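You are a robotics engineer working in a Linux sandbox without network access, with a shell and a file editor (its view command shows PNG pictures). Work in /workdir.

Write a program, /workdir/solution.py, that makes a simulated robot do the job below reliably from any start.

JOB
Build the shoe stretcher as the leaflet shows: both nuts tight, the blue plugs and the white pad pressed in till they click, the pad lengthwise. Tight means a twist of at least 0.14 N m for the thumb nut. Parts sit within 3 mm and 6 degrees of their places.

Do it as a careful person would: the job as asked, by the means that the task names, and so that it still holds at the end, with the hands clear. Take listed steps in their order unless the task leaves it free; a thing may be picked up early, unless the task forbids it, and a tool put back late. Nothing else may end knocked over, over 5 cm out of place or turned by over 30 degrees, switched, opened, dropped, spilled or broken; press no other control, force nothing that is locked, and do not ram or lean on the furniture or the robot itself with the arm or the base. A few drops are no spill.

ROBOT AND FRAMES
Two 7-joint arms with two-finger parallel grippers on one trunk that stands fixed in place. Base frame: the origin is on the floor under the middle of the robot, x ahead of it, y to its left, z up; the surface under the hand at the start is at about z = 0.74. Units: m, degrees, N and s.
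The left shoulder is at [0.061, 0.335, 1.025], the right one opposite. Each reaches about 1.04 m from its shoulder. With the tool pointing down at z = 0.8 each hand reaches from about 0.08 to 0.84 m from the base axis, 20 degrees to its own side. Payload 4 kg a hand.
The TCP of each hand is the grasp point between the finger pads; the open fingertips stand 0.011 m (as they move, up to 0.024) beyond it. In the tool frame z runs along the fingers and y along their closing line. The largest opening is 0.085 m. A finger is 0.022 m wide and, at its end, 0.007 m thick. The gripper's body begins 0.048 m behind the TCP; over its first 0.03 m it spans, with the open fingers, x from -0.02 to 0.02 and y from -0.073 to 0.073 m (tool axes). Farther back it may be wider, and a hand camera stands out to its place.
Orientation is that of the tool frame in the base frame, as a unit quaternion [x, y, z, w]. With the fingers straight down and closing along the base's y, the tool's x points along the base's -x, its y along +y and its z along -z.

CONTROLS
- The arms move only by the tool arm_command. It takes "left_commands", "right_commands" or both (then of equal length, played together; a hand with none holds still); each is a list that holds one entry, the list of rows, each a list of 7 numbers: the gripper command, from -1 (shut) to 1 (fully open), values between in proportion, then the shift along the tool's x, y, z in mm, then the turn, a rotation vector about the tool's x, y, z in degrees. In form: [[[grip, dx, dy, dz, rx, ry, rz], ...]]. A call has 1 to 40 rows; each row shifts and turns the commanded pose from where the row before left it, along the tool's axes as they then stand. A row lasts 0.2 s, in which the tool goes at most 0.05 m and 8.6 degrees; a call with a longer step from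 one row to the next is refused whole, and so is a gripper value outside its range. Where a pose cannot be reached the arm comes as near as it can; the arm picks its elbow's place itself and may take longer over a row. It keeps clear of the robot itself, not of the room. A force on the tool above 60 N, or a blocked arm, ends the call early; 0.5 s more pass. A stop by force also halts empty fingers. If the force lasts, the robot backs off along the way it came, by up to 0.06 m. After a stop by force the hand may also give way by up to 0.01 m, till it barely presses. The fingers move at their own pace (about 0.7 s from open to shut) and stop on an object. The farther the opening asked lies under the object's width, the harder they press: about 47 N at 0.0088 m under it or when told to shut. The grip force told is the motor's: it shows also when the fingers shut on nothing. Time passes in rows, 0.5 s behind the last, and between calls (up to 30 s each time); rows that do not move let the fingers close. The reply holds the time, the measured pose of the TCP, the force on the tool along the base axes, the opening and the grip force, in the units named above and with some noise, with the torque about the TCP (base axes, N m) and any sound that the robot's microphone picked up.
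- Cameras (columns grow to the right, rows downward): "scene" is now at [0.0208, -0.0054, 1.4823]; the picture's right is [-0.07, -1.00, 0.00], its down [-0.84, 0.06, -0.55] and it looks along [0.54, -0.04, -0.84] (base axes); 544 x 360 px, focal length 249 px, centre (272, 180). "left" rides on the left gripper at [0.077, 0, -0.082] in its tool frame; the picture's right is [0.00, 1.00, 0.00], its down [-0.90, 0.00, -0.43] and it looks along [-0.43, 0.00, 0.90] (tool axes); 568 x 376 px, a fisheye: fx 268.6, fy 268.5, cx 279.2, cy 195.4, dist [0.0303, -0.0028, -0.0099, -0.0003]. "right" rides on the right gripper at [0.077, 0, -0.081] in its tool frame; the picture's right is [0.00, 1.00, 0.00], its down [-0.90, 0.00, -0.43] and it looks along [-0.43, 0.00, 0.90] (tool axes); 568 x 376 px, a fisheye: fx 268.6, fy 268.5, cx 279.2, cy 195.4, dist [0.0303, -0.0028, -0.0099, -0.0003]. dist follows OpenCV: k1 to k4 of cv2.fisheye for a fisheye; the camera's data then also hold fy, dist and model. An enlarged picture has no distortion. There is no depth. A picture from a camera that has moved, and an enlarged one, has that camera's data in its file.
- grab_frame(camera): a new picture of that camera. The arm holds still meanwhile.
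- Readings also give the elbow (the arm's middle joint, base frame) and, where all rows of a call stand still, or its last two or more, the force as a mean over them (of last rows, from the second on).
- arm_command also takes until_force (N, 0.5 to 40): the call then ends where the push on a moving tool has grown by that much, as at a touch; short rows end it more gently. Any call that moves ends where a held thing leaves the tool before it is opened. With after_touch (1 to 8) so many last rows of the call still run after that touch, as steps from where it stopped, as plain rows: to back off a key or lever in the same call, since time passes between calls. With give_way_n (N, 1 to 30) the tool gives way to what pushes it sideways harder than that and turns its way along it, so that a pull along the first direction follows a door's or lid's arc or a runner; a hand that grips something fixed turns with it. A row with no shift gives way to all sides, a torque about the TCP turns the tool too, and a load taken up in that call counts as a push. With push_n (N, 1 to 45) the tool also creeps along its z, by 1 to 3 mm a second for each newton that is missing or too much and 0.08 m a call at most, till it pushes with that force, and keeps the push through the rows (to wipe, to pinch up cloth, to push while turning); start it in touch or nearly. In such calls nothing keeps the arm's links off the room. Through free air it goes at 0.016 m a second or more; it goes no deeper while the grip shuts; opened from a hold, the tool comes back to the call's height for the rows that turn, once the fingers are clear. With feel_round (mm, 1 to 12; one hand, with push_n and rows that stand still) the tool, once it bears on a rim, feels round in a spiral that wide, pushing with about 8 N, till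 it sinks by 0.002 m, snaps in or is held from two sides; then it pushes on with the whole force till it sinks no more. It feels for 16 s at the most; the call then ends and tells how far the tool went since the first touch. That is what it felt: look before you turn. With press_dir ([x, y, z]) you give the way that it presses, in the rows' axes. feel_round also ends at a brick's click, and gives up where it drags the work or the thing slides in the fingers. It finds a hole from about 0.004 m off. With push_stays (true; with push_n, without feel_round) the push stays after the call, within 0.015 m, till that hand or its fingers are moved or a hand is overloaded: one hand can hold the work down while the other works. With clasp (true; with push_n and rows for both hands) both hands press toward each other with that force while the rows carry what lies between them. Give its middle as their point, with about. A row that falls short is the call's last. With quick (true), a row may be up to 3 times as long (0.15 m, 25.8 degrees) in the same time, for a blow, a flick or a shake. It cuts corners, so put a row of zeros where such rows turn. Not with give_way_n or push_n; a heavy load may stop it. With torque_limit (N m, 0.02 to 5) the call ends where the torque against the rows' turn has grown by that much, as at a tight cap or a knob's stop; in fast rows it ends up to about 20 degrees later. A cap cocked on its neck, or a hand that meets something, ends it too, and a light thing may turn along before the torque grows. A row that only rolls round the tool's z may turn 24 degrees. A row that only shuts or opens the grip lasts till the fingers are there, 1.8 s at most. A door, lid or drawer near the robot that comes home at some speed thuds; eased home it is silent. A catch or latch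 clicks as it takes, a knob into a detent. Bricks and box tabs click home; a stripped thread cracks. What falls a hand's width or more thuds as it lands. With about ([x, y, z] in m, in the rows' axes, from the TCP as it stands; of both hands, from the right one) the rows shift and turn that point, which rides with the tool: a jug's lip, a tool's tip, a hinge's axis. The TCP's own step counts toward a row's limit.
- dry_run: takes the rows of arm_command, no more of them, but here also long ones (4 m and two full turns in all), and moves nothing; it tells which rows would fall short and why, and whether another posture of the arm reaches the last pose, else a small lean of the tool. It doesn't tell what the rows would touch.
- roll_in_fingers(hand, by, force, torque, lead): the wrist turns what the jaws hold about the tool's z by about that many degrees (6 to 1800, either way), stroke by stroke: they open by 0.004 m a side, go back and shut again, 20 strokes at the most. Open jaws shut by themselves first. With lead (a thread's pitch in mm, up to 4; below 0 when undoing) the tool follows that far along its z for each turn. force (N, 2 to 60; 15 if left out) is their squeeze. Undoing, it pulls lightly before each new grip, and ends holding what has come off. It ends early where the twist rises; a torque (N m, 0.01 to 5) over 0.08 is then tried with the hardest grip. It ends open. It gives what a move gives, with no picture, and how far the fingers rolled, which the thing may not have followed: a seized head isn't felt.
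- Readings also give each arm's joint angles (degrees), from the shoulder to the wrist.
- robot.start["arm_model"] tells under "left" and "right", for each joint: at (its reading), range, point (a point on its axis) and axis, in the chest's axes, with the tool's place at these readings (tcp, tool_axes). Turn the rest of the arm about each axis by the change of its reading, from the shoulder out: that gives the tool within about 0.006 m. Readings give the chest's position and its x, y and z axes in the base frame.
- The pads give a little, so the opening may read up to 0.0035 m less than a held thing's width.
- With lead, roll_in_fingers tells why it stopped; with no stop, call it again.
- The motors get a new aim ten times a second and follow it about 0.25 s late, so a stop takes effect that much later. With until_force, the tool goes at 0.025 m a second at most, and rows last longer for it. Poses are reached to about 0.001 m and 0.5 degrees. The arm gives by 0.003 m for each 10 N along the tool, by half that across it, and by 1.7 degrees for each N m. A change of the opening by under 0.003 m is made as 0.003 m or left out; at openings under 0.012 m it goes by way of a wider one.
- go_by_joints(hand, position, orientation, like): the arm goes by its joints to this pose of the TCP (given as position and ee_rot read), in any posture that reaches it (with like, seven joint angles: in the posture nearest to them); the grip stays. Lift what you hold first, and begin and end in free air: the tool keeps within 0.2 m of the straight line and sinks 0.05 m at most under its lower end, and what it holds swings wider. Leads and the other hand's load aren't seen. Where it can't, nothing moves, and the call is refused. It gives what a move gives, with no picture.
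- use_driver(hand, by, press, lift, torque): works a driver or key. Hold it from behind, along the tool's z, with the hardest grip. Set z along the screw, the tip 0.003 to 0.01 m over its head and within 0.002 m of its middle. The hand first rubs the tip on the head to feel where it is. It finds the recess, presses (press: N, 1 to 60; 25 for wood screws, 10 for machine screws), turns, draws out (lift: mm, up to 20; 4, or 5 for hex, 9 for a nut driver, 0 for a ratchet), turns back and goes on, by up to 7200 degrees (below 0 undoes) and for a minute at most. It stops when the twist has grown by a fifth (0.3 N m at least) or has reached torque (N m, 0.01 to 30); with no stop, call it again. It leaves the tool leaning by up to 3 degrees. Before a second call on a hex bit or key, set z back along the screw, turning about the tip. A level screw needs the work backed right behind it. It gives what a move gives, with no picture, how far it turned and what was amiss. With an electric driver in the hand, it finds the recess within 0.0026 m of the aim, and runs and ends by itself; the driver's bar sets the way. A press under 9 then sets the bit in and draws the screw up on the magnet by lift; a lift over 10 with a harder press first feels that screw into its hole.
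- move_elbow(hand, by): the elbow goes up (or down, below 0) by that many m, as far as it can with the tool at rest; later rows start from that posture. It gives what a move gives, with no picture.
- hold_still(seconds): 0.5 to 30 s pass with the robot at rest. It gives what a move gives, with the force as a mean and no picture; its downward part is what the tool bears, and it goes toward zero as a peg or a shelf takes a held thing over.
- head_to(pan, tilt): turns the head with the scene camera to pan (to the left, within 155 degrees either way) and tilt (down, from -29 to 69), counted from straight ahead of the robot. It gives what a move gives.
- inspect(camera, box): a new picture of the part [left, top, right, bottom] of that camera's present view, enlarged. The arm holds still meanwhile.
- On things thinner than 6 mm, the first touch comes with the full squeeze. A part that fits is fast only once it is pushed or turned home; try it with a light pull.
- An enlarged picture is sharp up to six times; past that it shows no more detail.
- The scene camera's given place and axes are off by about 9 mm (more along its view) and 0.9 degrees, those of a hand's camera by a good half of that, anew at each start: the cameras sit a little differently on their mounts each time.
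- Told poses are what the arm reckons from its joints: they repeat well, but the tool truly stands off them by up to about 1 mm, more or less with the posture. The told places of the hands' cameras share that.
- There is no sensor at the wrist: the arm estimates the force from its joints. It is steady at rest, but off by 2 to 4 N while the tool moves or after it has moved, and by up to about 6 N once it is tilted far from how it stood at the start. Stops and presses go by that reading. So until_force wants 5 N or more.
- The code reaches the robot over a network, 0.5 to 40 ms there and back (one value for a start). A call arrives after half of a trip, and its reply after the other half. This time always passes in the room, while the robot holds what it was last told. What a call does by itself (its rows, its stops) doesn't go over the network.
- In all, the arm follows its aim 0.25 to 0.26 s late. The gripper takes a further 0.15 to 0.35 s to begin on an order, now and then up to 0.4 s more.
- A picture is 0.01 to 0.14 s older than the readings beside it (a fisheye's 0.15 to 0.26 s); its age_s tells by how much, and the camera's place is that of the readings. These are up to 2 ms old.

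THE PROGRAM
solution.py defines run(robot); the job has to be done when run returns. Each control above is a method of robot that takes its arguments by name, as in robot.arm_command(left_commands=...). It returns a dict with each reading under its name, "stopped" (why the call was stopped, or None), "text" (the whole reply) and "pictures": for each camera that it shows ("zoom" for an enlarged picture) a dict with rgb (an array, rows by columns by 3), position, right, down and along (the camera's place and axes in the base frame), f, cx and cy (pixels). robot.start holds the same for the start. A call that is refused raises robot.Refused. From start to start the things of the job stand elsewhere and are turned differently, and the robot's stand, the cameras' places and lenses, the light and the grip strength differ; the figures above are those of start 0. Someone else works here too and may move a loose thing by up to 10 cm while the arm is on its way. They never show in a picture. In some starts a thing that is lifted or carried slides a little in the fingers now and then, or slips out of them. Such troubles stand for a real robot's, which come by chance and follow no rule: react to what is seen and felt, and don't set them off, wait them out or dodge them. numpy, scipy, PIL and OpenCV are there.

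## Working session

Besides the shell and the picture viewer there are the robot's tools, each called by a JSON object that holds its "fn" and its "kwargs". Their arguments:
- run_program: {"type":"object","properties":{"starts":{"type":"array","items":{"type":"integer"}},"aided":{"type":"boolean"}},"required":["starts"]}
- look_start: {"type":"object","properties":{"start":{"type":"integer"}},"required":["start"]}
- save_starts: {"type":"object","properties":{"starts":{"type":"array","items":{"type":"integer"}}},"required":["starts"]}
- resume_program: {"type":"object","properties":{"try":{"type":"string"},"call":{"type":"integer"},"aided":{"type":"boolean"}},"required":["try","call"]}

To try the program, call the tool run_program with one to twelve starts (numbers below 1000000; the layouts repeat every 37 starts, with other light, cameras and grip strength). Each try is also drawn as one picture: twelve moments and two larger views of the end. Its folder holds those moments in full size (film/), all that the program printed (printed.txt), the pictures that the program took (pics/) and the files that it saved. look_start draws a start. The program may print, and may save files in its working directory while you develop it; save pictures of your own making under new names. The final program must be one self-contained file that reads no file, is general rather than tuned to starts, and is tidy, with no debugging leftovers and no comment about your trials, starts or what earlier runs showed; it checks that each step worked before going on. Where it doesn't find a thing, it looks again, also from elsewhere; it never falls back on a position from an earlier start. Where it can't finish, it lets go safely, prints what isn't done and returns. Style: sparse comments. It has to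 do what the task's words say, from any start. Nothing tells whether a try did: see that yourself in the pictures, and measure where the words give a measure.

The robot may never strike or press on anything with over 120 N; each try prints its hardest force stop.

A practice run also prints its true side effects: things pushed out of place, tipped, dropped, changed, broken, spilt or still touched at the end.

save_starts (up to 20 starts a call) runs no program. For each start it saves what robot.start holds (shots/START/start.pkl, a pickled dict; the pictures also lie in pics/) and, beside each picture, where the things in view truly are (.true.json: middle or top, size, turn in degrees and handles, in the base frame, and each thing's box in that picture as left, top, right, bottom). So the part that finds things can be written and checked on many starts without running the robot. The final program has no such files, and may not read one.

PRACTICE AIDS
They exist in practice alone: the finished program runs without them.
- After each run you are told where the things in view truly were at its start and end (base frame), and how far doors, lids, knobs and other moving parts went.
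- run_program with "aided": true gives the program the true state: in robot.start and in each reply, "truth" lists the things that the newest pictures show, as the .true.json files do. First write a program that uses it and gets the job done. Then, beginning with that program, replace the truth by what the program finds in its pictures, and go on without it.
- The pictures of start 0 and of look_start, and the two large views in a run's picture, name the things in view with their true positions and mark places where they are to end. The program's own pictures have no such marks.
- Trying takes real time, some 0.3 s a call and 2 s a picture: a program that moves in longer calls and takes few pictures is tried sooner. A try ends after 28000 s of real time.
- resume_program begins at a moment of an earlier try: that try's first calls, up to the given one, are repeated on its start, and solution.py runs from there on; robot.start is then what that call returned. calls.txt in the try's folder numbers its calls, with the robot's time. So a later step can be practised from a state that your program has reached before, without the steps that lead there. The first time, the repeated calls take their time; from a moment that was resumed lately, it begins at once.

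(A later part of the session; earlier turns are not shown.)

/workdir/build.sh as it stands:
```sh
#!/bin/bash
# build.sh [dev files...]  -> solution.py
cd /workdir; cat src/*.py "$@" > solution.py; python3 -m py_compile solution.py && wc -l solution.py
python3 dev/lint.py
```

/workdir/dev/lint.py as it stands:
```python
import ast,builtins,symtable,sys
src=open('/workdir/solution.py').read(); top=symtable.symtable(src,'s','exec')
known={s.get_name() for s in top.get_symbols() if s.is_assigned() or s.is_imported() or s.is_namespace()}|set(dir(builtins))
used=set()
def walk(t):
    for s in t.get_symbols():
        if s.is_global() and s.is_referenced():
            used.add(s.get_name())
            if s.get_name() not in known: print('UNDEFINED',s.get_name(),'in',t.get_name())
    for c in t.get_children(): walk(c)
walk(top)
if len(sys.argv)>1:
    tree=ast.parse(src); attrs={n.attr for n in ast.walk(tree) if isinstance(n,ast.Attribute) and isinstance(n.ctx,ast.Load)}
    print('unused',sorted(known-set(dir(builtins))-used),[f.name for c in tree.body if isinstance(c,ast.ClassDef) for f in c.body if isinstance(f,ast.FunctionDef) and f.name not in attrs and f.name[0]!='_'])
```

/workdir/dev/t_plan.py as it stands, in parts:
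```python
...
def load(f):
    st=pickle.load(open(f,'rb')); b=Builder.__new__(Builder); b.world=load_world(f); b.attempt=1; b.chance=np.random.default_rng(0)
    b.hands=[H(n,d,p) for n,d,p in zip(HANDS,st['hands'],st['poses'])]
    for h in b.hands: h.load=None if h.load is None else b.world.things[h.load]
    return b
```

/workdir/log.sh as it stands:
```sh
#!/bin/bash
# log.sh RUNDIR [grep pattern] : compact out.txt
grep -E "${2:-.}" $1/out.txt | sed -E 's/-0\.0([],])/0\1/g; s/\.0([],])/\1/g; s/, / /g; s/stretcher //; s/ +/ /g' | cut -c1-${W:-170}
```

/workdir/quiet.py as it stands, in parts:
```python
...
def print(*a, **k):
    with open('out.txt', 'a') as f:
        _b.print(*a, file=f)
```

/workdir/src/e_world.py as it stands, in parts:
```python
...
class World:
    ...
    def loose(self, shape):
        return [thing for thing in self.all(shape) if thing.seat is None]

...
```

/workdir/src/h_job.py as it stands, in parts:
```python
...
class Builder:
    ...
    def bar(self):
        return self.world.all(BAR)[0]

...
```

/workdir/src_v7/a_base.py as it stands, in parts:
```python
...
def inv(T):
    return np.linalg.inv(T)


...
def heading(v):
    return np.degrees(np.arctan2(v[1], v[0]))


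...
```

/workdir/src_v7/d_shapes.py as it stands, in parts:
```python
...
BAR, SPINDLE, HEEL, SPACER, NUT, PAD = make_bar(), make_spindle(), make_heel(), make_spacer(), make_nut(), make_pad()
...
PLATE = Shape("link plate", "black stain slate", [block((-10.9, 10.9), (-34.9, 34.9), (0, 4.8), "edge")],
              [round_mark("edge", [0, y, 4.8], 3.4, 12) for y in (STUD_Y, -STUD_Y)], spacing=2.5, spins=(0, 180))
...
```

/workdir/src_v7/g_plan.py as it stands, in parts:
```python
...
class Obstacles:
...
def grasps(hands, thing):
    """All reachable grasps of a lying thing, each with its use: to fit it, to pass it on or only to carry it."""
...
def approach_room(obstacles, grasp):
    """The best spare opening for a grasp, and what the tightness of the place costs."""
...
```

```bash
cd /workdir; for n in 22 25; do echo == $n; W=150 ./log.sh runs/058_start$n '##|TROUBLE|pick|confirm' | tail -42 | head -24; done
```

```text
== 22
confirm spacer ring [85 86 89 90] [0 0.7 0.2 0 0 0] 0.67
confirm pressure plug [89 90 91] [0.4 1 0.2 0 0 1.6] 1.0
confirm pressure plug [88 89] [0.3 -0.2 -0.1 0 0 -0.7] 0.99
confirm pressure plug [88 90 91] [0 -0.2 -0.1 0 0 0.5] 1.0
confirm spacer ring [94 95] [0 0.2 0 0 0 -5.5] 0.99
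confirm spacer ring [96] [-0.5 0 0 0 0 0] 1.0
pick right spacer ring [671.94 -43.4 744.02] lean 0.0 fit 14 [0.7 0.1 0.1 -0.4 0.1 0.3] None
!! TROUBLE 1 the spacer ring sticks on its pins 436
confirm spacer ring [104] [1.3 -0.4 -0.7 -0.1 -0.3 0] 1.0
pick right spacer ring [361.56 89.52 744.02] lean 0.0 fit 14 [-0.1 0.5 0.7 0 0.1 -0.1] None
!! TROUBLE 2 the spacer ring sticks on its pins 502
confirm spacer ring [112] [-0.2 0.1 -0.8 0 0 0] 1.0
pick right spacer ring [389.27 120.22 744.02] lean 0.0 fit 14 [0.3 -0.2 -0.1 0.3 0 0.2] None
!! TROUBLE 3 the spacer ring sticks on its pins 568
confirm spacer ring [120] [-0.2 0.6 -0.9 0 -0.1 0] 1.0
pick right spacer ring [359.31 61.43 744.01] lean 0.0 fit 14 [0.1 -0.4 0.4 0 -0.3 0.1] None
!! TROUBLE 4 the spacer ring sticks on its pins 634
confirm spacer ring [128] [-1.3 0.8 -0.8 -0.2 0.1 0] 1.0
pick left spacer ring [358.7 60.38 744.02] lean 0.0 fit 14 [0.6 0.2 0.2 0 -0.2 -0.2] None
!! TROUBLE 5 the spacer ring sticks on its pins 708
confirm spacer ring [136] [-1.1 -1.2 -0.4 0 -0.1 0] 1.0
pick left spacer ring [389. 118.34 744.02] lean 0.0 fit 14 [-0.1 0 0.3 0 -0.2 0] None
!! TROUBLE 6 the spacer ring sticks on its pins 774
confirm spacer ring [144] [0.2 -0.8 -0.6 0.1 -0.1 0] 1.0
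== 25
confirm spacer ring [129 130] [0.3 0.2 0 0 0 -2.1] 0.94
confirm spacer ring [131] [1.9 0.5 0.4 0 0 0] 1.0
pick left spacer ring [445.96 -9.24 744.01] lean 0.0 fit 14 [0.5 -0.4 0 0 -0.1 -0.1] None
!! TROUBLE 1 the spacer ring sticks on its pins 497
confirm spacer ring [139] [-1.2 -0.3 -0.4 0.3 -0.2 0] 1.0
pick left spacer ring [479.47 -29.94 744.01] lean 0.0 fit 14 [-0.8 0.7 0.2 -0.1 0.1 0.1] None
!! TROUBLE 2 the spacer ring sticks on its pins 563
confirm spacer ring [147] [-0.9 -0.5 -0.4 -0.1 0.1 0] 1.0
pick right spacer ring [478.75 -30.25 744.01] lean 0.0 fit 14 [-0.1 0 -0.4 -0.1 0.2 0] None
!! TROUBLE 3 the spacer ring sticks on its pins 630
confirm spacer ring [155] [1.1 0.1 -0.6 -0.1 -0.2 0] 1.0
pick left spacer ring [480.48 -29.81 744.01] lean 0.0 fit 14 [0.4 0 -1 -0.2 -0.1 0] None
!! TROUBLE 4 the spacer ring sticks on its pins 704
confirm spacer ring [163] [-1 -0.5 0.1 0.1 -0.3 0] 1.0
pick right spacer ring [478.91 -30.14 744.02] lean 0.0 fit 14 [0.1 0.2 0.7 0.3 -0.2 0.1] None
!! TROUBLE 5 the spacer ring sticks on its pins 771
confirm spacer ring [171] [0.5 1.3 -0.5 0 -0.2 0] 1.0
pick left spacer ring [480.23 -28.26 744.02] lean 0.0 fit 14 [0.3 -0.2 0.3 0.3 0.2 0] None
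!! TROUBLE 6 the spacer ring sticks on its pins 838
confirm spacer ring [179] [-0.5 1 -0.2 0.1 0.2 0] 1.0
pick left spacer ring [480.06 -28.87 744.01] lean 0.0 fit 14 [0.7 0 -0.2 0.1 -0.2 0.2] None
!! TROUBLE 7 the spacer ring sticks on its pins 904
confirm spacer ring [187] [0 -1 -0.3 -0.1 0.2 0] 1.0
pick right spacer ring [480.12 -91.7 744.02] lean 0.0 fit 14 [0 0.3 -0.7 0.1 0.1 0] None
```

```bash
cd /workdir; cat src/e_world.py
```

```text
# ---------------------------------------------------------------- what lies where

KIT = {SPINDLE: 1, BAR: 1, RACK: 1, LEFT_TOE: 1, RIGHT_TOE: 1, HEEL: 1, PLATE: 1, CRADLE: 1, PAD: 1, NUT: 2, SPACER: 2, PLUG: 3}
FIXTURES = (RACK, CRADLE, REST, LEAFLET)
LYING, PROPPED = (15, 15, 0.1, 0.02, 0.02, 15), (15, 15, 5, 5, 5, 15)
NEARBY = grid(range(-7, 8), range(-7, 8), [0]) * 1.5
CERTAIN = 0.92

# Colours by which a small part shows on top of a large one.
ON_TOP = "grey", "brass", "slate"


@functools.lru_cache(maxsize=8)
def colour_masks(view):
    """Sunlight washes the colours out; things then show only as "white", or as a "speck" or "stain" on their surroundings."""
    warm, blue, red, light = (view.tone(name, 1) for name in ("warm", "blue", "red", "light"))
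    cool = warm < np.percentile(warm, 45)
    warm, blue, red, light = (tone - np.median(tone[cool]) for tone in (warm, blue, red, light))
    window = min(int(30 * view.scale(view.on_plane(view.centre, TABLE))), 100) * 2 + 1
    disc = cv2.getStructuringElement(cv2.MORPH_ELLIPSE, (window // 5 | 1,) * 2)
    grey, slate = (cv2.morphologyEx(np.uint8(ndimage.binary_fill_holes(ndimage.binary_opening(mask))), cv2.MORPH_OPEN, disc) > 0
                   for mask in ((warm > 0.11) & (warm < 0.62) & (light > -0.1), (warm > 0.11) & (warm < 0.55) & (light < 0)))
    local = view.tone("edge", 1) - np.log(cv2.medianBlur(np.ascontiguousarray(view.rgb, np.uint8), window) + np.float32(12))
    return {"table": (abs(warm) < 0.1) & (abs(red) < 0.08), "any": warm > 0.11, "wood": warm > 0.4, "red": red > 0.6,
            "black": (warm > 0.08) & (light < -0.25) & (red < 0.55), "blue": blue > 0.3,
            "white": light > np.percentile(light, 99) - 0.04, "speck": (local @ TONES["warm"] > 0.08) | (local @ TONES["light"] > 0.1),
            "stain": local @ TONES["dark"] > 0.25, "grey": grey, "slate": slate, "brass": (warm > 0.4) & (warm - 2.8 * red > 0.15)}


def cover(view, bodies, margin=1):
    """The pixels covered by convex bodies, each given by its corners."""
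    mask = np.zeros(view.rgb.shape[:2], np.uint8)
    for corners in bodies:
        if ((corners - view.eye) @ view.camera[:3, 2]).max() > 0:
            cv2.fillConvexPoly(mask, cv2.convexHull(view.project(corners).round().astype(np.int32)), 1)
    return cv2.dilate(mask, np.ones((2 * margin + 1,) * 2)) > 0


def silhouette(shape, T, view):
    """The pixels that a shape's main solids cover, and their area were the picture boundless."""
    bodies = [apply(T, solid.corners) for solid in shape.solids[:2]]
    return cover(view, bodies, 0), sum(ConvexHull(view.project(corners)).volume for corners in bodies)


def blobs(mask):
    count, labels = cv2.connectedComponents(cv2.morphologyEx(mask.astype(np.uint8), cv2.MORPH_OPEN, np.ones((3, 3))))
    sizes = np.bincount(labels.ravel())
    return [np.argwhere(labels == k)[:, ::-1] for k in range(1, count) if sizes[k] > 40]


def in_sight(shape, T, view, screens=()):
    """The part of a shape's outline that this view can show."""
    shown = sum(view.holds(view.project(apply(T, edges[:, 0]))).sum() for _, edges in outline_of(shape, screens)(view, T))
    return shown / max(sum(len(edges) for _, edges in shape.edges(apply(inv(T), view.eye))), 1)


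def outline_of_work(parts, screens=()):
    """The joint outline of fitted parts, in the bar's frame."""
    def outline(view, T):
        posed = [Thing(part.shape, T @ part.seat) for part in parts]
        return [(tone, edges @ part.seat[:3, :3].T + np.outer(X, part.seat[:3, 3])) for part, thing in zip(parts, posed)
                for tone, edges in outline_of(part.shape, [*screens, *(set(posed) - {thing})], part.shape.small)(view, thing.pose)]
    return outline


def turned(T, centre, axis, angles):
    return [nudged(T, np.append([0, 0, 0], axis * degrees), centre) for degrees in angles]


def best_fit(outline, views, poses, offsets, blur, slack, tries=3, pivot=None):
    """Sweep each pose over the offsets, then refine the most promising."""
    scores = np.array([sweep(outline, views, T, offsets, blur) for T in poses])
    starts = [shift(*offsets[scores[k].argmax()]) @ poses[k] for k in np.argsort(-scores.max(1))[:tries]]
    reaches = 2.5 * blur, 1.5 * blur, blur, 0.7, 0.5
    return max((refine(outline, views, T, slack, reaches, pivot) for T in starts), key=lambda fit: fit[1])


def lay(outline, shape, rest, views, spots):
    """The best fit of a shape that lies on the table in this way, with its anchor over one of the spots."""
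    lever = np.linalg.norm(shape.corners - shape.anchor, axis=1).max()
    blur = np.clip(lever / 12, 1.5, 4)
    middle = spots.mean(0)
    offsets = np.unique(((spots - middle) / blur).round(), axis=0) * blur
    span = 360 / len(shape.spins) if abs(rest[2, 2]) > 0.9 else 360
    poses = [shift(*middle[:2], TABLE) @ turn(Z, yaw) @ rest for yaw in np.arange(0, span, np.degrees(2 * blur / lever))]
    return best_fit(outline, views, poses, offsets[np.argsort(np.linalg.norm(offsets, axis=1))[:500]], blur, LYING)


def settle(outline, shape, T, view, views, height=0.0):
    """Fit a thing seen at this height flat on the table, or on top of something, or tilted, where that is clearly better."""
    anchor = apply(T, shape.anchor)
    ray = (view.eye - anchor) / (view.eye - anchor)[2]
    views = [other for other in views if other is view or in_sight(shape, T, other) > 0.5]
    low, high = (shift(*ray * (z - height)) @ T for z in (0, 56))
    raised = best_fit(outline, views, [high], np.outer(np.arange(-56, 0, 2), ray), 2, (15, 15, 5, 0.02, 0.02, 15))
    fits = [(*refine(outline, views, low, LYING), 0), (*raised, 0.15 if raised[0][2, 3] > low[2, 3] + 3 else 1)]
    if fits[0][1] < 0.8 and shape.radius * view.scale(anchor) > (60 if shape.small else 0):
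        along = unit(T[:3, np.ptp(shape.corners, axis=0).argmax()] * [1, 1, 0] + 0.01 * X)
        for U, (axis, tilts) in itertools.product((T, raised[0]), ((along, (-35, -14, 14, 35)), (np.cross(Z, along), (-7, 7)))):
            pivot = apply(U, shape.anchor)
            fits += [(*refine(outline, views, start, PROPPED, (6, 4, 3, 2, 1, 0.7), pivot), 0.2) for start in turned(U, pivot, axis, tilts)]

    def shown(U):
        return max(sum(len(edges) for _, edges in outline(other, U)) for other in views)

    least = max(0.6 * shown(high), 1)
    return max(((U, share * min(shown(U) / least, 1) - doubt) for U, share, doubt in fits
                if apply(U, shape.corners)[:, 2].min() > TABLE - 3 or not doubt), key=lambda fit: fit[1])


def right_way_up(outline, shape, views, T, share):
    """A plug or the pad has the same outline from both ends; on top of something it may show its dome and not its stem."""
    if shape in (PLUG, PAD) and T[2, 2] < -0.7 and T[2, 3] > TABLE + 20:
        stem = [round_mark("edge", [0, 0, -7], 2)[:2]]
        if (edge_errors(lambda *_: stem, views, T, T[:3, 3], 2.5)[1] > (0.04 if shape is PAD else 0.15)).sum() < 8 * len(views):
            return refine(outline, views, T @ shift(0, 0, 8) @ turn(X, 180), PROPPED, (3, 2, 1, 0.7))
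    return T, share


class World:
    def __init__(self):
        self.things, self.last_seen, self.given_up = [], [], collections.defaultdict(list)
        self.table = None

    def all(self, shape):
        return [thing for thing in self.things if thing.shape is shape]

    def others(self, *left_out):
        return [thing for thing in self.things if thing not in left_out]

    def missing(self):
        return [shape for shape, count in KIT.items() if len(self.all(shape)) < count]

    @property
    def complete(self):
        return set(self.missing()) <= set(FIXTURES)

    def loose(self, shape):
        return [thing for thing in self.all(shape) if thing.seat is None]

    @property
    def work(self):
        """The bar and the parts fitted to it."""
        return [thing for thing in self.things if thing.seat is not None]

    def on_seat(self, seat):
        return next((thing for thing in self.things if thing.seat is seat), None)

    def forget(self, thing):
        self.last_seen.append(np.append(thing.centre[:2], TABLE))
        if thing in self.things and thing.seat is None:
            self.things.remove(thing)
            self.given_up[thing.shape].append(thing.pose)

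    def put_work(self, T):
        for thing in self.work:
            thing.pose = T @ thing.seat

    def inside_table(self, points):
        return -functools.reduce(np.maximum, (points[..., :2] @ edge[:2] + edge[2] for edge in self.table.equations))

    def find_table(self, views):
        patches = [view.on_plane(max(found, key=len)[::7], TABLE)[:, :2]
                   for view in views if (found := blobs(ndimage.binary_erosion(colour_masks(view)["table"], iterations=2)))]
        self.table = ConvexHull(np.concatenate(patches))

    def find_leaflet(self, views):
        poses = [shift(850, 0, TABLE) @ turn(Z, yaw) for yaw in range(-42, 43, 3)]
        offsets = grid(range(-160, 300, 8), range(-400, 400, 12), [0])
        bare_table = cKDTree(self.table.points)
        offsets = offsets[bare_table.query((offsets + 850 * X + LEAFLET.centre)[:, :2])[0] > 50]
        T, share = best_fit(outline_of(LEAFLET), [view for view in views if view.eye[0] > 600], poses, offsets, 6, LYING)
        if share > 0.5:
            self.things.append(Thing(LEAFLET, T))

    def unexplained(self, shape, colour, view):
        """The pixels in which a new thing of this shape could show, and those of them that have this colour."""
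        ground = [np.array([(*self.table.points[k], TABLE) for k in self.table.vertices])]
        known = [thing for thing in self.things if colour not in ("red", "black", "blue") or thing.shape in (shape, LEAFLET)]
        if colour in ON_TOP:
            known = [thing for thing in known if thing.shape in (SPACER, NUT, PAD, LEAFLET) or (thing.shape, colour) == (SPINDLE, "brass")]
            ground = [np.concatenate(thing.corners + grid((-15, 15), (-15, 15), [0])[:, None]) for thing in self.others(*known)]
        bodies = [apply(thing.pose, solid.corners) for thing in known for solid in thing.shape.solids]
        bodies += [apply(view.tool, grid(*box.T)) for box in gripper_boxes(view.width)[:FINGER_BOXES]]
        room = cover(view, ground, 0) & ~cover(view, bodies, 2)
        return room, room & colour_masks(view)[colour]

    def patches(self, shape, colour, views):
        """Unexplained patches of about the shape's size, the likeliest first, each from two views at most."""
        found = []
        for view in views:
            for pixels in blobs(self.unexplained(shape, colour, view)[1]):
                place = view.on_plane(pixels.mean(0), TABLE + 10) - 10 * Z
                ratio = len(pixels) / silhouette(shape, shift(*place) @ shape.rests[0], view)[1]
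                if 0.3 < ratio < 8:
                    found.append((abs(np.log(ratio / 1.15)) + angle(view.eye - place, Z) / 100, place, view, pixels))
        kept = []
        for _, place, view, pixels in sorted(found, key=lambda patch: patch[0]):
            if sum(np.linalg.norm(place - other[0]) < 20 for other in kept) < 2:
                kept.append((place, view, pixels))
        return kept[:10]

    def explain(self, shape, colour, rest, view, pixels, views):
        """The pose in which a shape lying in this way fits a patch best, how well, and how well in all views."""
        height = 30.0 * (colour in ON_TOP)
        rest = shift(0, 0, height) @ rest
        spots = view.on_plane(pixels, TABLE + apply(rest, shape.anchor)[2])
        outline = outline_of(shape, self.things, colour in ON_TOP)
        T, share = lay(outline_of(shape, (), colour in ON_TOP), shape, rest, views if shape is SPINDLE else [view], spots)
        if share < 0.3 or in_sight(shape, T, view) < 0.6:
            return T, 0.0, 0.0
        T, agreement = settle(outline, shape, T, view, views, height)
        room, mask = self.unexplained(shape, colour, view)
        seen, share = refine(outline, [view], T, LYING, (3, 3))
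        inside, area = silhouette(shape, seen, view)
        around = ndimage.binary_dilation(inside, iterations=5) & ~ndimage.binary_dilation(inside, iterations=2)
        fill = (inside & mask).sum() / max((inside & room).sum(), 0.5 * area) - 0.7 * (around & mask).sum() / max(around.sum(), 1)
        return T, fill * share * min(in_sight(shape, seen, view, self.things) / 0.5, 1), agreement

    def discover(self, views, tumbled=True, on_top=False):
        """Look for the things that are not known: the clear cases only, or in all ways that they can lie, or on top of others."""
        def doubt(fit):
            T, score, agreement, usual = fit
            return 0.15 * sum(gap(T, pose)[0] < 10 for pose in self.given_up[shape]) - score - 0.7 * agreement - 0.1 * usual

        for shape in self.missing():
            colours = [colour for colour in shape.colours.split() if (colour in ON_TOP) == on_top]
            fits = (self.explain(shape, colour, rest, view, pixels, views) + (rest is shape.rests[0],) for colour in colours
                    for _, view, pixels in self.patches(shape, colour, views) for rest in shape.rests[:None if tumbled else 1])
            for T, score, _, _ in sorted(fits, key=doubt) if tumbled else fits:
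                apart = all(np.linalg.norm(apply(T, shape.centre) - thing.centre) > 12 for thing in self.things)
                if apart and score > (0.4 if on_top else 0.5 if tumbled else 0.75):
                    self.add(shape, T)
                if shape not in self.missing():
                    break

    def add(self, shape, T):
        self.things.append(Thing(shape, T))
        if shape is SPINDLE and abs(T[2, 3] - TABLE - 20) < 3 and not self.all(REST):
            self.things.append(Thing(REST, T @ shift(0, 0, -20)))

    def refit(self, thing, views):
        """Fit a loose thing about where and how it is thought to lie."""
        shape, T, centre = thing.shape, thing.pose, thing.centre
        lying = min(shape.rests, key=lambda rest: angle(rest[2, :3], T[2, :3]) + abs(TABLE + rest[2, 3] - T[2, 3]))
        if angle(lying[2, :3], T[2, :3]) < 12 and abs(TABLE + apply(lying, shape.centre)[2] - centre[2]) < 2.5:
            T = nudged(T, np.append([0, 0, 0], rotvec(swing(T[:3, :3] @ lying[2, :3], Z))), centre)
            T[2, 3] = TABLE + lying[2, 3]
        yaws = [0] if shape.spins is ROUND and abs(T[2, 2]) > 0.9 else np.arange(-3, 4) * min(100 / shape.radius, 10)
        outline, poses = thing.outline(self.others(thing)), turned(T, centre, Z, yaws)
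        fit = best_fit(outline, views, poses, NEARBY, 1.2, LYING, 2, centre)
        if thing.height > 3 and len(views) > 1:
            offsets = np.concatenate(NEARBY[::2, None] + np.outer(range(-12, 13, 4), unit(views[0].eye - centre)))
            propped = best_fit(outline, views, poses, offsets, 1.2, PROPPED, 2, centre)
            return propped if propped[1] > fit[1] + 0.04 else fit
        return fit

    def confirm(self, thing, views, close=False, least=0.55):
        """Measure a loose thing, from close by in all ways that it can lie; forget it if it is gone."""
        shape, view, outline = thing.shape, views[0], thing.outline(self.others(thing))
        T, share = right_way_up(outline, shape, views, *self.refit(thing, views))
        dbg('  as thought',round(share,2))
        for rest in shape.rests if close and (share < CERTAIN or thing.height > 15) else ():
            rest = shift(0, 0, thing.height) @ rest
            spot = view.on_plane(view.project(apply(thing.pose, shape.anchor)), TABLE + apply(rest, shape.anchor)[2])
            U = lay(thing.outline(), shape, rest, [view], spot + NEARBY)[0]
            U, other = right_way_up(outline, shape, views, *settle(outline, shape, U, view, views, thing.height))
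            if other > share + 0.04 and in_sight(shape, U, view) > 0.5:
                T, share = U, other
        dbg('confirm',thing.shape.name,[v.n for v in views],delta(thing.pose,T,thing.centre),round(share,2))
        if share > least:
            thing.pose = T
        else:
            self.forget(thing)
        return share > least

    def find_work(self, views):
        """Find the stretcher again after it may have been moved."""
        bar, spread = self.all(BAR)[0], range(-120, 121, 4)
        T, share = best_fit(outline_of_work(self.work, self.others(*self.work)), views, turned(bar.pose, bar.centre, Z, range(-45, 46, 3)),
                            grid(spread, spread, [0]), 3, LYING)
        dbg('find_work',views[0].n,delta(bar.pose,T),round(share,2))
        if share > 0.45:
            self.put_work(T)
        return share > 0.45

    def update(self, views):
        if self.work and (seen := [view for view in views if in_sight(BAR, self.all(BAR)[0].pose, view) > 0.6]):
            self.find_work(seen)
        for thing in self.others(*self.work):
            seen = [view for view in views if in_sight(thing.shape, thing.pose, view, self.others(thing)) > 0.7]
            if seen and thing.shape not in FIXTURES:
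                self.confirm(thing, seen)
```

```bash
cd /workdir; cat dev/t_plan.py; cat dev/x_drop.py; cat resume.sh; cat dev/from.py; for n in 1 5 10 14; do echo == $n; ls runs/058_start$n | grep ck_t | head -8 | tr '\n' ' '; echo; W=150 ./log.sh runs/058_start$n '##|TROUBLE|pick-' | tail -26 | head -10; done
```

```text
"""offline builder from a trouble checkpoint"""
exec(open('/workdir/dev/tools.py').read())
class H(Hand):
    def __init__(s,n,d,p): s.name=n; s.__dict__.update(d); s.T,s.w,s.q=p; s.home=pointing_down([520,440*SIDE[n],TABLE+210],0)
    pose=property(lambda s:s.T); width=property(lambda s:s.w)
    def reading(s,_): return s.q
def load(f):
    st=pickle.load(open(f,'rb')); b=Builder.__new__(Builder); b.world=load_world(f); b.attempt=1; b.chance=np.random.default_rng(0)
    b.hands=[H(n,d,p) for n,d,p in zip(HANDS,st['hands'],st['poses'])]
    for h in b.hands: h.load=None if h.load is None else b.world.things[h.load]
    return b
def truth_of(b,hand,shape):
    r=b.robot.grab_frame(camera=hand.name); out=[]
    tr=r.get('truth') or []
    for o in (tr.get('things',[]) if isinstance(tr,dict) else tr):
        if o['name']==shape.name:
            p=apply(inv(b.bar.pose),np.array(o['centre'])*1000)
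            if abs(p[1])<150: out.append((p.round().astype(int).tolist(),o.get('tilt'),round(wrap(o['yaw']-heading(b.bar.pose[:3,0])))))
    return out
def drop(b,step,rng):
    if b.world.on_seat(step.seat): return
    hand=b.fetch(step); thing=hand.load
    _,seat=min(b.seat_poses(hand,step,hand.hold),key=lambda o:o[0],default=(0,step.seat))
    r=15
    T=shift(0,0,step.entry+28)@b.bar.pose@shift(*rng.uniform(-r,r,2)*[1.4,1])@seat@turn(Z,rng.uniform(-15,15))@inv(hand.hold)
    b.travel(hand,T); hand.release(14); hand.follow([],6)
    dbg('## DROP',step.shape.name,'call',_CALLS[0],'view',_N[0],truth_of(b,hand,step.shape)); b.world.forget(thing); checkpoint(b,f'td{_CALLS[0]}')
def again(b,*a):
    if b.attempt==1: b.empty_hands(); b.find_parts()
    return a[0](*a[1:])
def recover(b,step):
    b.put_aside(b.fetch(step),b.hands)
def run(robot):
    b=Builder(Counted(robot)); rng=np.random.default_rng(int(abs(robot.start['left_position'][1])*1e4))
    b.insist(b.find_parts); b.insist(b.place_bar)
    ks={rng.integers(0,4),rng.integers(4,6),6,rng.integers(7,9),rng.integers(9,12),12}
    for k,n,fit in [(k,int(k in ks),1) for k in range(13)]:
        step=STEPS[k]; checkpoint(b,k)
        try:
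            for _ in range(n): b.insist(again,b,drop,b,step,rng)
            b.insist(again,b,b.fit,step) if fit else b.insist(again,b,recover,b,step)
        except (Trouble,robot.Refused) as e:
            dbg('## FAILED',e); print('failed',k,e)
            if fit: break
    b.stand_clear()
TRIES=12

#!/bin/bash
# resume.sh RUNDIR TAG body.py : body defines run(robot) and may use restore(Counted(robot),BLOB)
cd /workdir; echo "BLOB='$(base64 -w0 $1/ck_$2.pkl)'" > /tmp/blob.py; ./build.sh dev/rec.py /tmp/blob.py $3; grep "checkpoint $2 " $1/out.txt || true
def run(robot):
    b=restore(Counted(robot),BLOB)
    if not b.world.work: b.insist(b.place_bar)
    for k in range(len(b.world.work)-1,globals().get('UPTO',13)):
        checkpoint(b,k); b.insist(b.fit,STEPS[k])
    b.stand_clear()
== 1
ck_t354.pkl ck_t362.pkl ck_t390.pkl ck_t418.pkl ck_t427.pkl ck_t435.pkl ck_t443.pkl ck_t471.pkl 
!! TROUBLE 1 the heel block is not where it was 69
## DROP left toe half call 130 view 34 [([184 105 20] 90 -28)]
## DROP spacer ring call 246 view 57 [([52 53 4] 180 124)]
## DROP link plate call 323 view 72 [([95 -9 40] 180 -173)]
!! TROUBLE 1 no grasp reaches the link plate 354
!! TROUBLE 2 no grasp reaches the link plate 362
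!! TROUBLE 3 no grasp reaches the link plate 390
!! TROUBLE 4 no grasp reaches the link plate 418
!! TROUBLE 5 no grasp reaches the link plate 427
!! TROUBLE 6 no grasp reaches the link plate 435
== 5
ck_t118.pkl ck_t310.pkl ck_t342.pkl ck_t379.pkl ck_t381.pkl ck_t413.pkl ck_t446.pkl ck_t481.pkl 
## DROP heel block call 76 view 22 [([-7 -113 23] 180 -22)]
!! TROUBLE 1 the heel block slipped out of the fingers 118
## DROP spacer ring call 274 view 59 [([64 -3 26] 82 -7) ([64 24 42] 0 81)]
!! TROUBLE 1 no grasp reaches the spacer ring 310
!! TROUBLE 2 no grasp reaches the spacer ring 342
!! TROUBLE 3 the spacer ring lies otherwise than thought 379
!! TROUBLE 4 no grasp reaches the spacer ring 381
!! TROUBLE 5 the spacer ring was not found 413
!! TROUBLE 6 the spacer ring is not where it was 446
!! TROUBLE 7 no grasp reaches the spacer ring 481
== 10
ck_t121.pkl ck_t137.pkl ck_t297.pkl ck_t412.pkl ck_t444.pkl ck_t472.pkl ck_t500.pkl ck_t533.pkl 
!! TROUBLE 1 the left toe half slipped out of the fingers 121
pick-drag right [ 628.92 -264.94 803.3 ] [67.7 -18.9 -1.2 0.3 -0.2 0.1] None
!! TROUBLE 2 no grasp reaches the left toe half 137
## DROP left toe half call 183 view 43 [([175 84 17] 180 -33)]
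!! TROUBLE 1 the fingers missed the spacer ring 297
## DROP spacer ring call 377 view 78 [([53 0 25] 85 -42) ([67 23 41] 0 112)]
!! TROUBLE 1 no grasp reaches the spacer ring 412
!! TROUBLE 2 the spacer ring was not found 444
!! TROUBLE 3 the spacer ring was not found 472
!! TROUBLE 4 the spacer ring was not found 500
== 14
ck_t111.pkl ck_t119.pkl ck_t134.pkl ck_t148.pkl ck_t157.pkl ck_t172.pkl ck_t181.pkl ck_t197.pkl 
## DROP spindle call 55 view 18 [([-15 6 13] 11 4)]
!! TROUBLE 1 no grasp reaches the spindle 66
pick-drag left [411.34 40.53 789.36] [70.8 5.1 -25.4 0 -0.2 -0.1] None
!! TROUBLE 2 no grasp reaches the spindle 81
pick-drag left [414.09 42.39 789.48] [70.2 5.7 -25.4 0 0 0.2] None
!! TROUBLE 3 no grasp reaches the spindle 97
!! TROUBLE 4 the spindle is hemmed in 111
pick-drag left [413.52 42.63 789.28] [69.1 3.6 -25.3 0 0.2 -0.2] None
!! TROUBLE 5 no grasp reaches the spindle 119
pick-push right [310.55 85.1 766.44] [63.2 -31.6 0.1 -0.1 0.1 -0.1] None
```

```bash
cd /workdir; sed -n 95,245p src/d_shapes.py | cut -c1-170
```

```text
    def lying_on(self, down):
        T = (turn(X, 180) if down[2] > 0.999 else swing(down, -Z)) @ shift(*-self.anchor)
        return shift(0, 0, -apply(T, self.corners)[:, 2].min()) @ T

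    def edges(self, eye, plain=False):
        """What can be seen from eye, in the shape's frame, as (tone, samples); `plain` edges suit any background."""
        edge_on = self.small and abs(unit(eye)[2]) < 0.6
        found = [(solid.tone or "pale", solid.rim(eye, self.spacing), solid) for solid in self.solids if solid.tone or plain or edge_on]
        found += [(tone, edges, None) for tone, edges, facing in self.marks if unit(eye - edges[0, 0]) @ facing > 0.25]
        groups = {}
        for tone, edges, owner in found:
            for solid in self.solids:
                if solid is not owner and len(self.solids) > 1:
                    enter, leave = ray_span(solid.planes, eye, edges[:, 0] + 0.7 * edges[:, 2])
                    edges = edges[(enter > leave) | ((enter > 0.995) & (owner is None))]
            groups.setdefault("edge" if plain else tone, []).append(edges)
        return [(tone, np.concatenate(edges)) for tone, edges in groups.items()]


ROUND = tuple(range(0, 360, 30))
STUD_X, STUD_Y, STUD_TOP, THREAD, DECK = 65.0, 24.0, 62.0, 11.0, 4.0
SOCKETS = {1: ((66.0, 6.0), (104.0, -2.0)), -1: ((64.0, -3.0), (108.0, 3.0))}


def make_bar():
    tops = [(x, y * side, z) for x, y, z in ((STUD_X, STUD_Y, STUD_TOP), (105, 24, 17), (-75, 14, 28)) for side in (1, -1)]
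    pins = [lathe([(DECK, 3), (z - 1.5, 3), (z, 2)], T=shift(x, y), sides=10) for x, y, z in tops]
    forks = [block((x - 4, x + 4), (-7.5, 7.5), (DECK, 24)) for x in (-129, 93)]
    deck = [block((-135, 51), (-20, 20), (0, DECK)), block((51, 135), (-34, 34), (0, DECK))]
    return Shape("stretcher bar", "any white", deck + pins + forks,
                 [path_mark("pale", [(51.2, -21), (51.2, -33.8), (134.8, -33.8), (134.8, 33.8), (51.2, 33.8), (51.2, 21)], 3.8, 3),
                  path_mark("pale", [(50, 19.8), (-134.8, 19.8)], 3.8, 5), path_mark("pale", [(-134.8, -19.8), (50, -19.8)], 3.8, 5),
                  path_mark("pale", [(-134.8, 19.8), (-134.8, -19.8)], 3.8, 2), *(round_mark("edge", top, 2, 14) for top in tops)])


def make_spindle():
    T = turn(Y, 90)
    solids = [lathe([(-175.5, 8), (-169.5, 11), (-125.5, 11), (-119.5, 8)], "red", T),
              lathe([(-107.5, 7), (-102.5, 7)], "warm", T), lathe([(-119.5, 4), (140.5, 4)], None, T, 10),
              lathe([(140.5, 6.4), (144, 6.4), (175.5, 2.7)], "warm", T)]
    shape = Shape("stretcher spindle", "red", solids, rests=[(0.026, 0, -1)], spacing=2, anchor=(-147.5, 0, 0))
    shape.rests.insert(0, shift(147.5, 0, 20))
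    return shape


def make_toe(name, side):
    outline = [(0, 0), (0, 30), (40, 36.8), (72, 39), (98, 37), (123, 32), (143, 24), (156, 12), (160, 0)]
    levels = [(0, 0.985, 0.935), (5, 1, 1), (19, 0.99, 1), (28, 0.953, 0.955), (34, 0.89, 0.85)]
    marks = [round_mark("dark", [0, 0, 34], 3.4, 30), *(round_mark("dark", [x, 0, 0], 3.4, 12, -1) for x in (0, 40))]
    for x, y in SOCKETS[side]:
        marks += [round_mark("dark", [x, y, 34], 6.5), round_mark("dark", [x, y, 34], 2.9, 12)]
    return Shape(name, "wood", [loft([(x, y * side) for x, y in outline], levels, "warm", shift(-14, -16 * side))], marks,
                 rests=[-Z, -Y * side, Z, *grid((0.073, -0.069), [side], (0, 0.23))], spacing=5)


def make_heel():
    outline = [(x, y * side) for x, y in ((29, 27), (-9.5, 28), (-23.5, 22), (-29, 12)) for side in (1, -1)]
    levels = [(z, s, s) for z, s in ((0, 0.95), (5, 1), (30, 1), (40, 0.93), (46, 0.8))]
    marks = [round_mark("dark", [0, y, z], 3.6, 24, facing) for y in (14, -14) for z, facing in ((46, 1), (0, -1))]
    return Shape("heel block", "wood", [loft(outline, levels, "warm", shift(-2.5))], marks,
                 rests=[-Z, X, -X, (0.026, 1, 0), (0.026, -1, 0), Z])


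def make_spacer():
    marks = [round_mark(tone, [0, 0, z], r, count, facing) for z, facing in ((8, 1), (0, -1))
             for tone, r, count in (("pale", 8, 36), ("dark", 3.5, 18))]
    return Shape("spacer ring", "any speck grey", [lathe([(0, 8), (8, 8)], sides=24)], marks, [-Z, X], spacing=1.5, spins=ROUND)


def make_nut():
    marks = [round_mark("pale", [0, 0, 12], 10.75, 36), round_mark("dark", [0, 0, 12], 3.3, 24),
             round_mark("pale", [0, 0, 4], 10.75, 36, -1), round_mark("dark", [0, 0, 0], 3.3, 24, -1)]
    return Shape("thumb nut", "any speck brass", [lathe([(4, 10.75), (12, 10.75)], sides=24), lathe([(0, 7), (4, 7)])], marks,
                 [-Z, X, Z], spacing=1.5, spins=ROUND)


def make_pad():
    quarter = ((17, 0), (16.3, 4.2), (14, 7.4), (11.3, 8.9), (7.8, 9.5))
    outline = [(x * sx, y * sy) for x, y in quarter for sx in (1, -1) for sy in (1, -1)]
    levels = [(z, s, s) for z, s in ((0, 1), (8, 1), (12, 0.87), (14.5, 0.6))]
    return Shape("instep pad", "any speck grey", [loft(outline, levels, "pale"), lathe(STEM, "pale")],
                 rests=[Z, Y, (0, 9, -8.1), (9, 0, -15.6)], spacing=1.5, spins=(0, 180))


STEM = [(-9, 1.4), (-7, 2.5), (0, 2.5)]
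BAR, SPINDLE, HEEL, SPACER, NUT, PAD = make_bar(), make_spindle(), make_heel(), make_spacer(), make_nut(), make_pad()
TOES = LEFT_TOE, RIGHT_TOE = make_toe("left toe half", 1), make_toe("right toe half", -1)
PLATE = Shape("link plate", "black stain slate", [block((-10.9, 10.9), (-34.9, 34.9), (0, 4.8), "edge")],
              [round_mark("edge", [0, y, 4.8], 3.4, 12) for y in (STUD_Y, -STUD_Y)], spacing=2.5, spins=(0, 180))
PLUG = Shape("pressure plug", "blue", [lathe([(0, 8), (8, 8), (11.3, 6.2), (13, 3)], "blue"), lathe(STEM, "blue")],
             rests=[X, (9, 0, -6.6), Z], spacing=1.2, spins=ROUND)
RACK = Shape("rack", "wood", [block((-88, 88), (-19.5, 19.5), (0, 22), "warm")], spacing=6, spins=(0, 180))
CRADLE = Shape("cradle", "wood", [block((-16, 16), y, (0, 10), "warm") for y in ((-15, -9), (9, 15))], spacing=2, spins=(0, 180))
REST = Shape("spindle rest", "wood", [block((x - 8, x + 8), (-18, 18), (0, 21)) for x in (-93, 111)] + [block((-93, 111), (-7, 7), (0, 4))])
LEAFLET = Shape("leaflet", "any", [Solid([(x, y, z) for x, z in ((0, 0), (96, 265), (193, 0)) for y in (-210, 210)])],
                [("pale", np.concatenate([line_edge((0, -205, 0), (0, 205, 0), -X, 40)]
                                         + [line_edge((2, y, 5), (33, y, 90), Y * y / 210, 12) for y in (-210, 210)]), unit([-1, 0, 1]))])


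class Thing:
    """`seat` is its pose in the bar's frame once it is part of the stretcher; it is `fast` once snapped in or screwed down."""

    def __init__(self, shape, pose):
        self.shape, self.pose = shape, pose
        self.seat, self.fast = None, False

    @property
    def centre(self):
        return apply(self.pose, self.shape.centre)

    @property
    def cloud(self):
        return apply(self.pose, self.shape.cloud)

    @property
    def corners(self):
        return apply(self.pose, self.shape.corners)

    @property
    def height(self):
        """How far it lies above the table; the spindle's rest does not count."""
        return 0.0 if self.shape is SPINDLE else max(self.corners[:, 2].min() - TABLE, 0)

    def outline(self, screens=()):
        mirrors_table = self.shape is SPACER and abs(self.pose[2, 2]) < 0.5
        return outline_of(self.shape, screens, mirrors_table or (self.shape in (SPACER, NUT, PAD) and self.height > 3))

    def hides(self, eye, points):
        if not (np.linalg.norm(np.cross(unit(points - eye), self.centre - eye), axis=1) < self.shape.radius).any():
            return False
        back = inv(self.pose)
        spans = [ray_span(solid.planes, apply(back, eye), apply(back, points)) for solid in self.shape.solids]
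        return np.any([(enter < leave) & (enter < 1) for enter, leave in spans], 0)


def outline_of(shape, screens=(), plain=False):
    """The outline of a shape as far as the fingers and the things in `screens` leave it visible."""
    def outline(view, T):
        back, boxes = inv(view.tool), gripper_boxes(view.width)[:FINGER_BOXES + 2]
        groups = []
        for tone, edges in shape.edges(apply(inv(T), view.eye), plain):
            points = apply(T, edges[:, 0] + edges[:, 2])
            hidden = behind_boxes(boxes, apply(back, view.eye), apply(back, points))
            for thing in screens:
                hidden |= thing.hides(view.eye, points)
            groups.append((tone, edges[~hidden]))
        return groups
    return outline
```

```bash
cd /workdir; cat > /tmp/t1.py <<'E'
exec(open('/workdir/dev/t_plan.py').read())
np.set_printoptions(precision=1,suppress=True)
for f,shape in (('1/ck_t354',PLATE),('1/ck_t362',PLATE),('1/ck_t390',PLATE),('1/ck_t418',PLATE),('14/ck_t66',SPINDLE),('14/ck_t81',SPINDLE),('5/ck_t310',SPACER),('10/ck_t412',SPACER)):
    b=load(f'/workdir/runs/058_start{f}.pkl')
    for t in b.world.loose(shape):
        L=inv(b.bar.pose)@t.pose
        gs=list(grasps(b.hands,t)); ob=Obstacles(b.world,[t])
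        ok=[g for g in gs if approach_room(ob,g)[1]<np.inf]
        print(f,L[:3,3],'up',L[2,:3].round(2).tolist(),'yaw',round(heading(L[:3,0])),len(gs),len(ok))
E
./build.sh dev/rec.py >/dev/null; python3 /tmp/t1.py
```

```text
1/ck_t354 [117.1 -43.    0.3] up [0.0, 0.0, 1.0] yaw -94 180 0
1/ck_t362 [102.1 -41.2   0.2] up [0.0, -0.0, 1.0] yaw -97 180 0
1/ck_t390 [-71.2 -23.    0.3] up [0.0, -0.0, 1.0] yaw -76 170 0
1/ck_t418 [-84.2 -19.9   0.3] up [0.0, 0.0, 1.0] yaw -95 166 0
14/ck_t66 [-16.5   7.   10.3] up [-0.03, -0.0, 1.0] yaw 4 1947 0
14/ck_t81 [-15.9   7.   10.2] up [-0.03, -0.0, 1.0] yaw 3 1949 0
5/ck_t310 [-128.2    2.4    8.2] up [-1.0, -0.0, 0.0] yaw -15 534 0
10/ck_t412 [-133.9    5.4    7.3] up [-1.0, 0.0, 0.0] yaw -3 368 0
```

```bash
cd /workdir; W=140 ./log.sh runs/058_start1 '##|TROUBLE|confirm link|searched' | sed -n '6,22p'; cat dev/t_drop.py; cat dev/ed.py
```

```text
searched; missing []
searched; missing []
## DROP left toe half call 130 view 34 [([184 105 20] 90 -28)]
searched; missing []
searched; missing []
searched; missing []
## DROP spacer ring call 246 view 57 [([52 53 4] 180 124)]
searched; missing []
searched; missing []
searched; missing []
confirm link plate [70] [0.7 -1.1 0 0 0 -0.1] 0.93
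confirm link plate [72] [1.5 -0.3 0.5 -0.3 0.4 -0.2] 0.99
## DROP link plate call 323 view 72 [([95 -9 40] 180 -173)]
confirm link plate [83 84] [-0.6 5.6 0 0 0 -6.8] 0.74
searched; missing []
!! TROUBLE 1 no grasp reaches the link plate 354
confirm link plate [87 88] [-3.4 -7.5 0.1 0 0 -8.9] 0.76
"""offline: is each dropped part of run 056 found where it truly lies (first look only)"""
exec(open('/workdir/dev/tools.py').read())
import time,re
LOG=[]; _ex=World.explain
def ex(s,shape,colour,*a):
    r=_ex(s,shape,colour,*a)
    if r[1]>0.45 and shape not in FIXTURES: LOG.append((colour[:2],round(100*r[1]),round(100*r[2])))
    return r
World.explain=ex
for d in sorted(glob.glob('runs/056_start*')):
    V=Views(d)
    for l in open(d+'/out.txt'):
        m=re.match(r'## DROP (.*) call (\d+) view (\d+) (.*)',l)
        if not m or sys.argv[1] not in m[1]: continue
        n=int(m[3]); W=load_world(d+f'/ck_td{int(m[2])+1}.pkl'); old=list(W.things); t0=time.time(); vs=[V[n+1],V[n+2]]; W.update(vs); W.discover(vs); top=not W.complete; top and W.discover(vs,on_top=True); B=W.all(BAR)[0].pose
        print(d[-2:],m[2],"TOP"*top,[(*p,round(t)) for p,t,_ in eval(m[4]) if -200<p[0]<300],[(p.shape.name[-5:],*apply(inv(B),p.centre).round().astype(int).tolist(),round(angle(p.pose[:3,2],Z))) for p in W.others(*old)],sorted(LOG,key=lambda l:-l[1]-.7*l[2])[:2],flush=True); LOG.clear()
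def sub(f,*pairs):
    p=f'/workdir/src/{f}' if '/' not in f else f'/workdir/{f}'; s=open(p).read()
    for a,b in zip(pairs[::2],pairs[1::2]):
        assert s.count(a)==1,(s.count(a),a)
        s=s.replace(a,b)
    open(p,'w').write(s)
def span(f,a,b,new):
    p=f'/workdir/src/{f}' if '/' not in f else f'/workdir/{f}'; s=open(p).read(); assert s.count(a)==1,(s.count(a),a)
    i=s.index(a); j=s.index(b,i+len(a)) if b else len(s)
    open(p,'w').write(s[:i]+new+s[j:])
```

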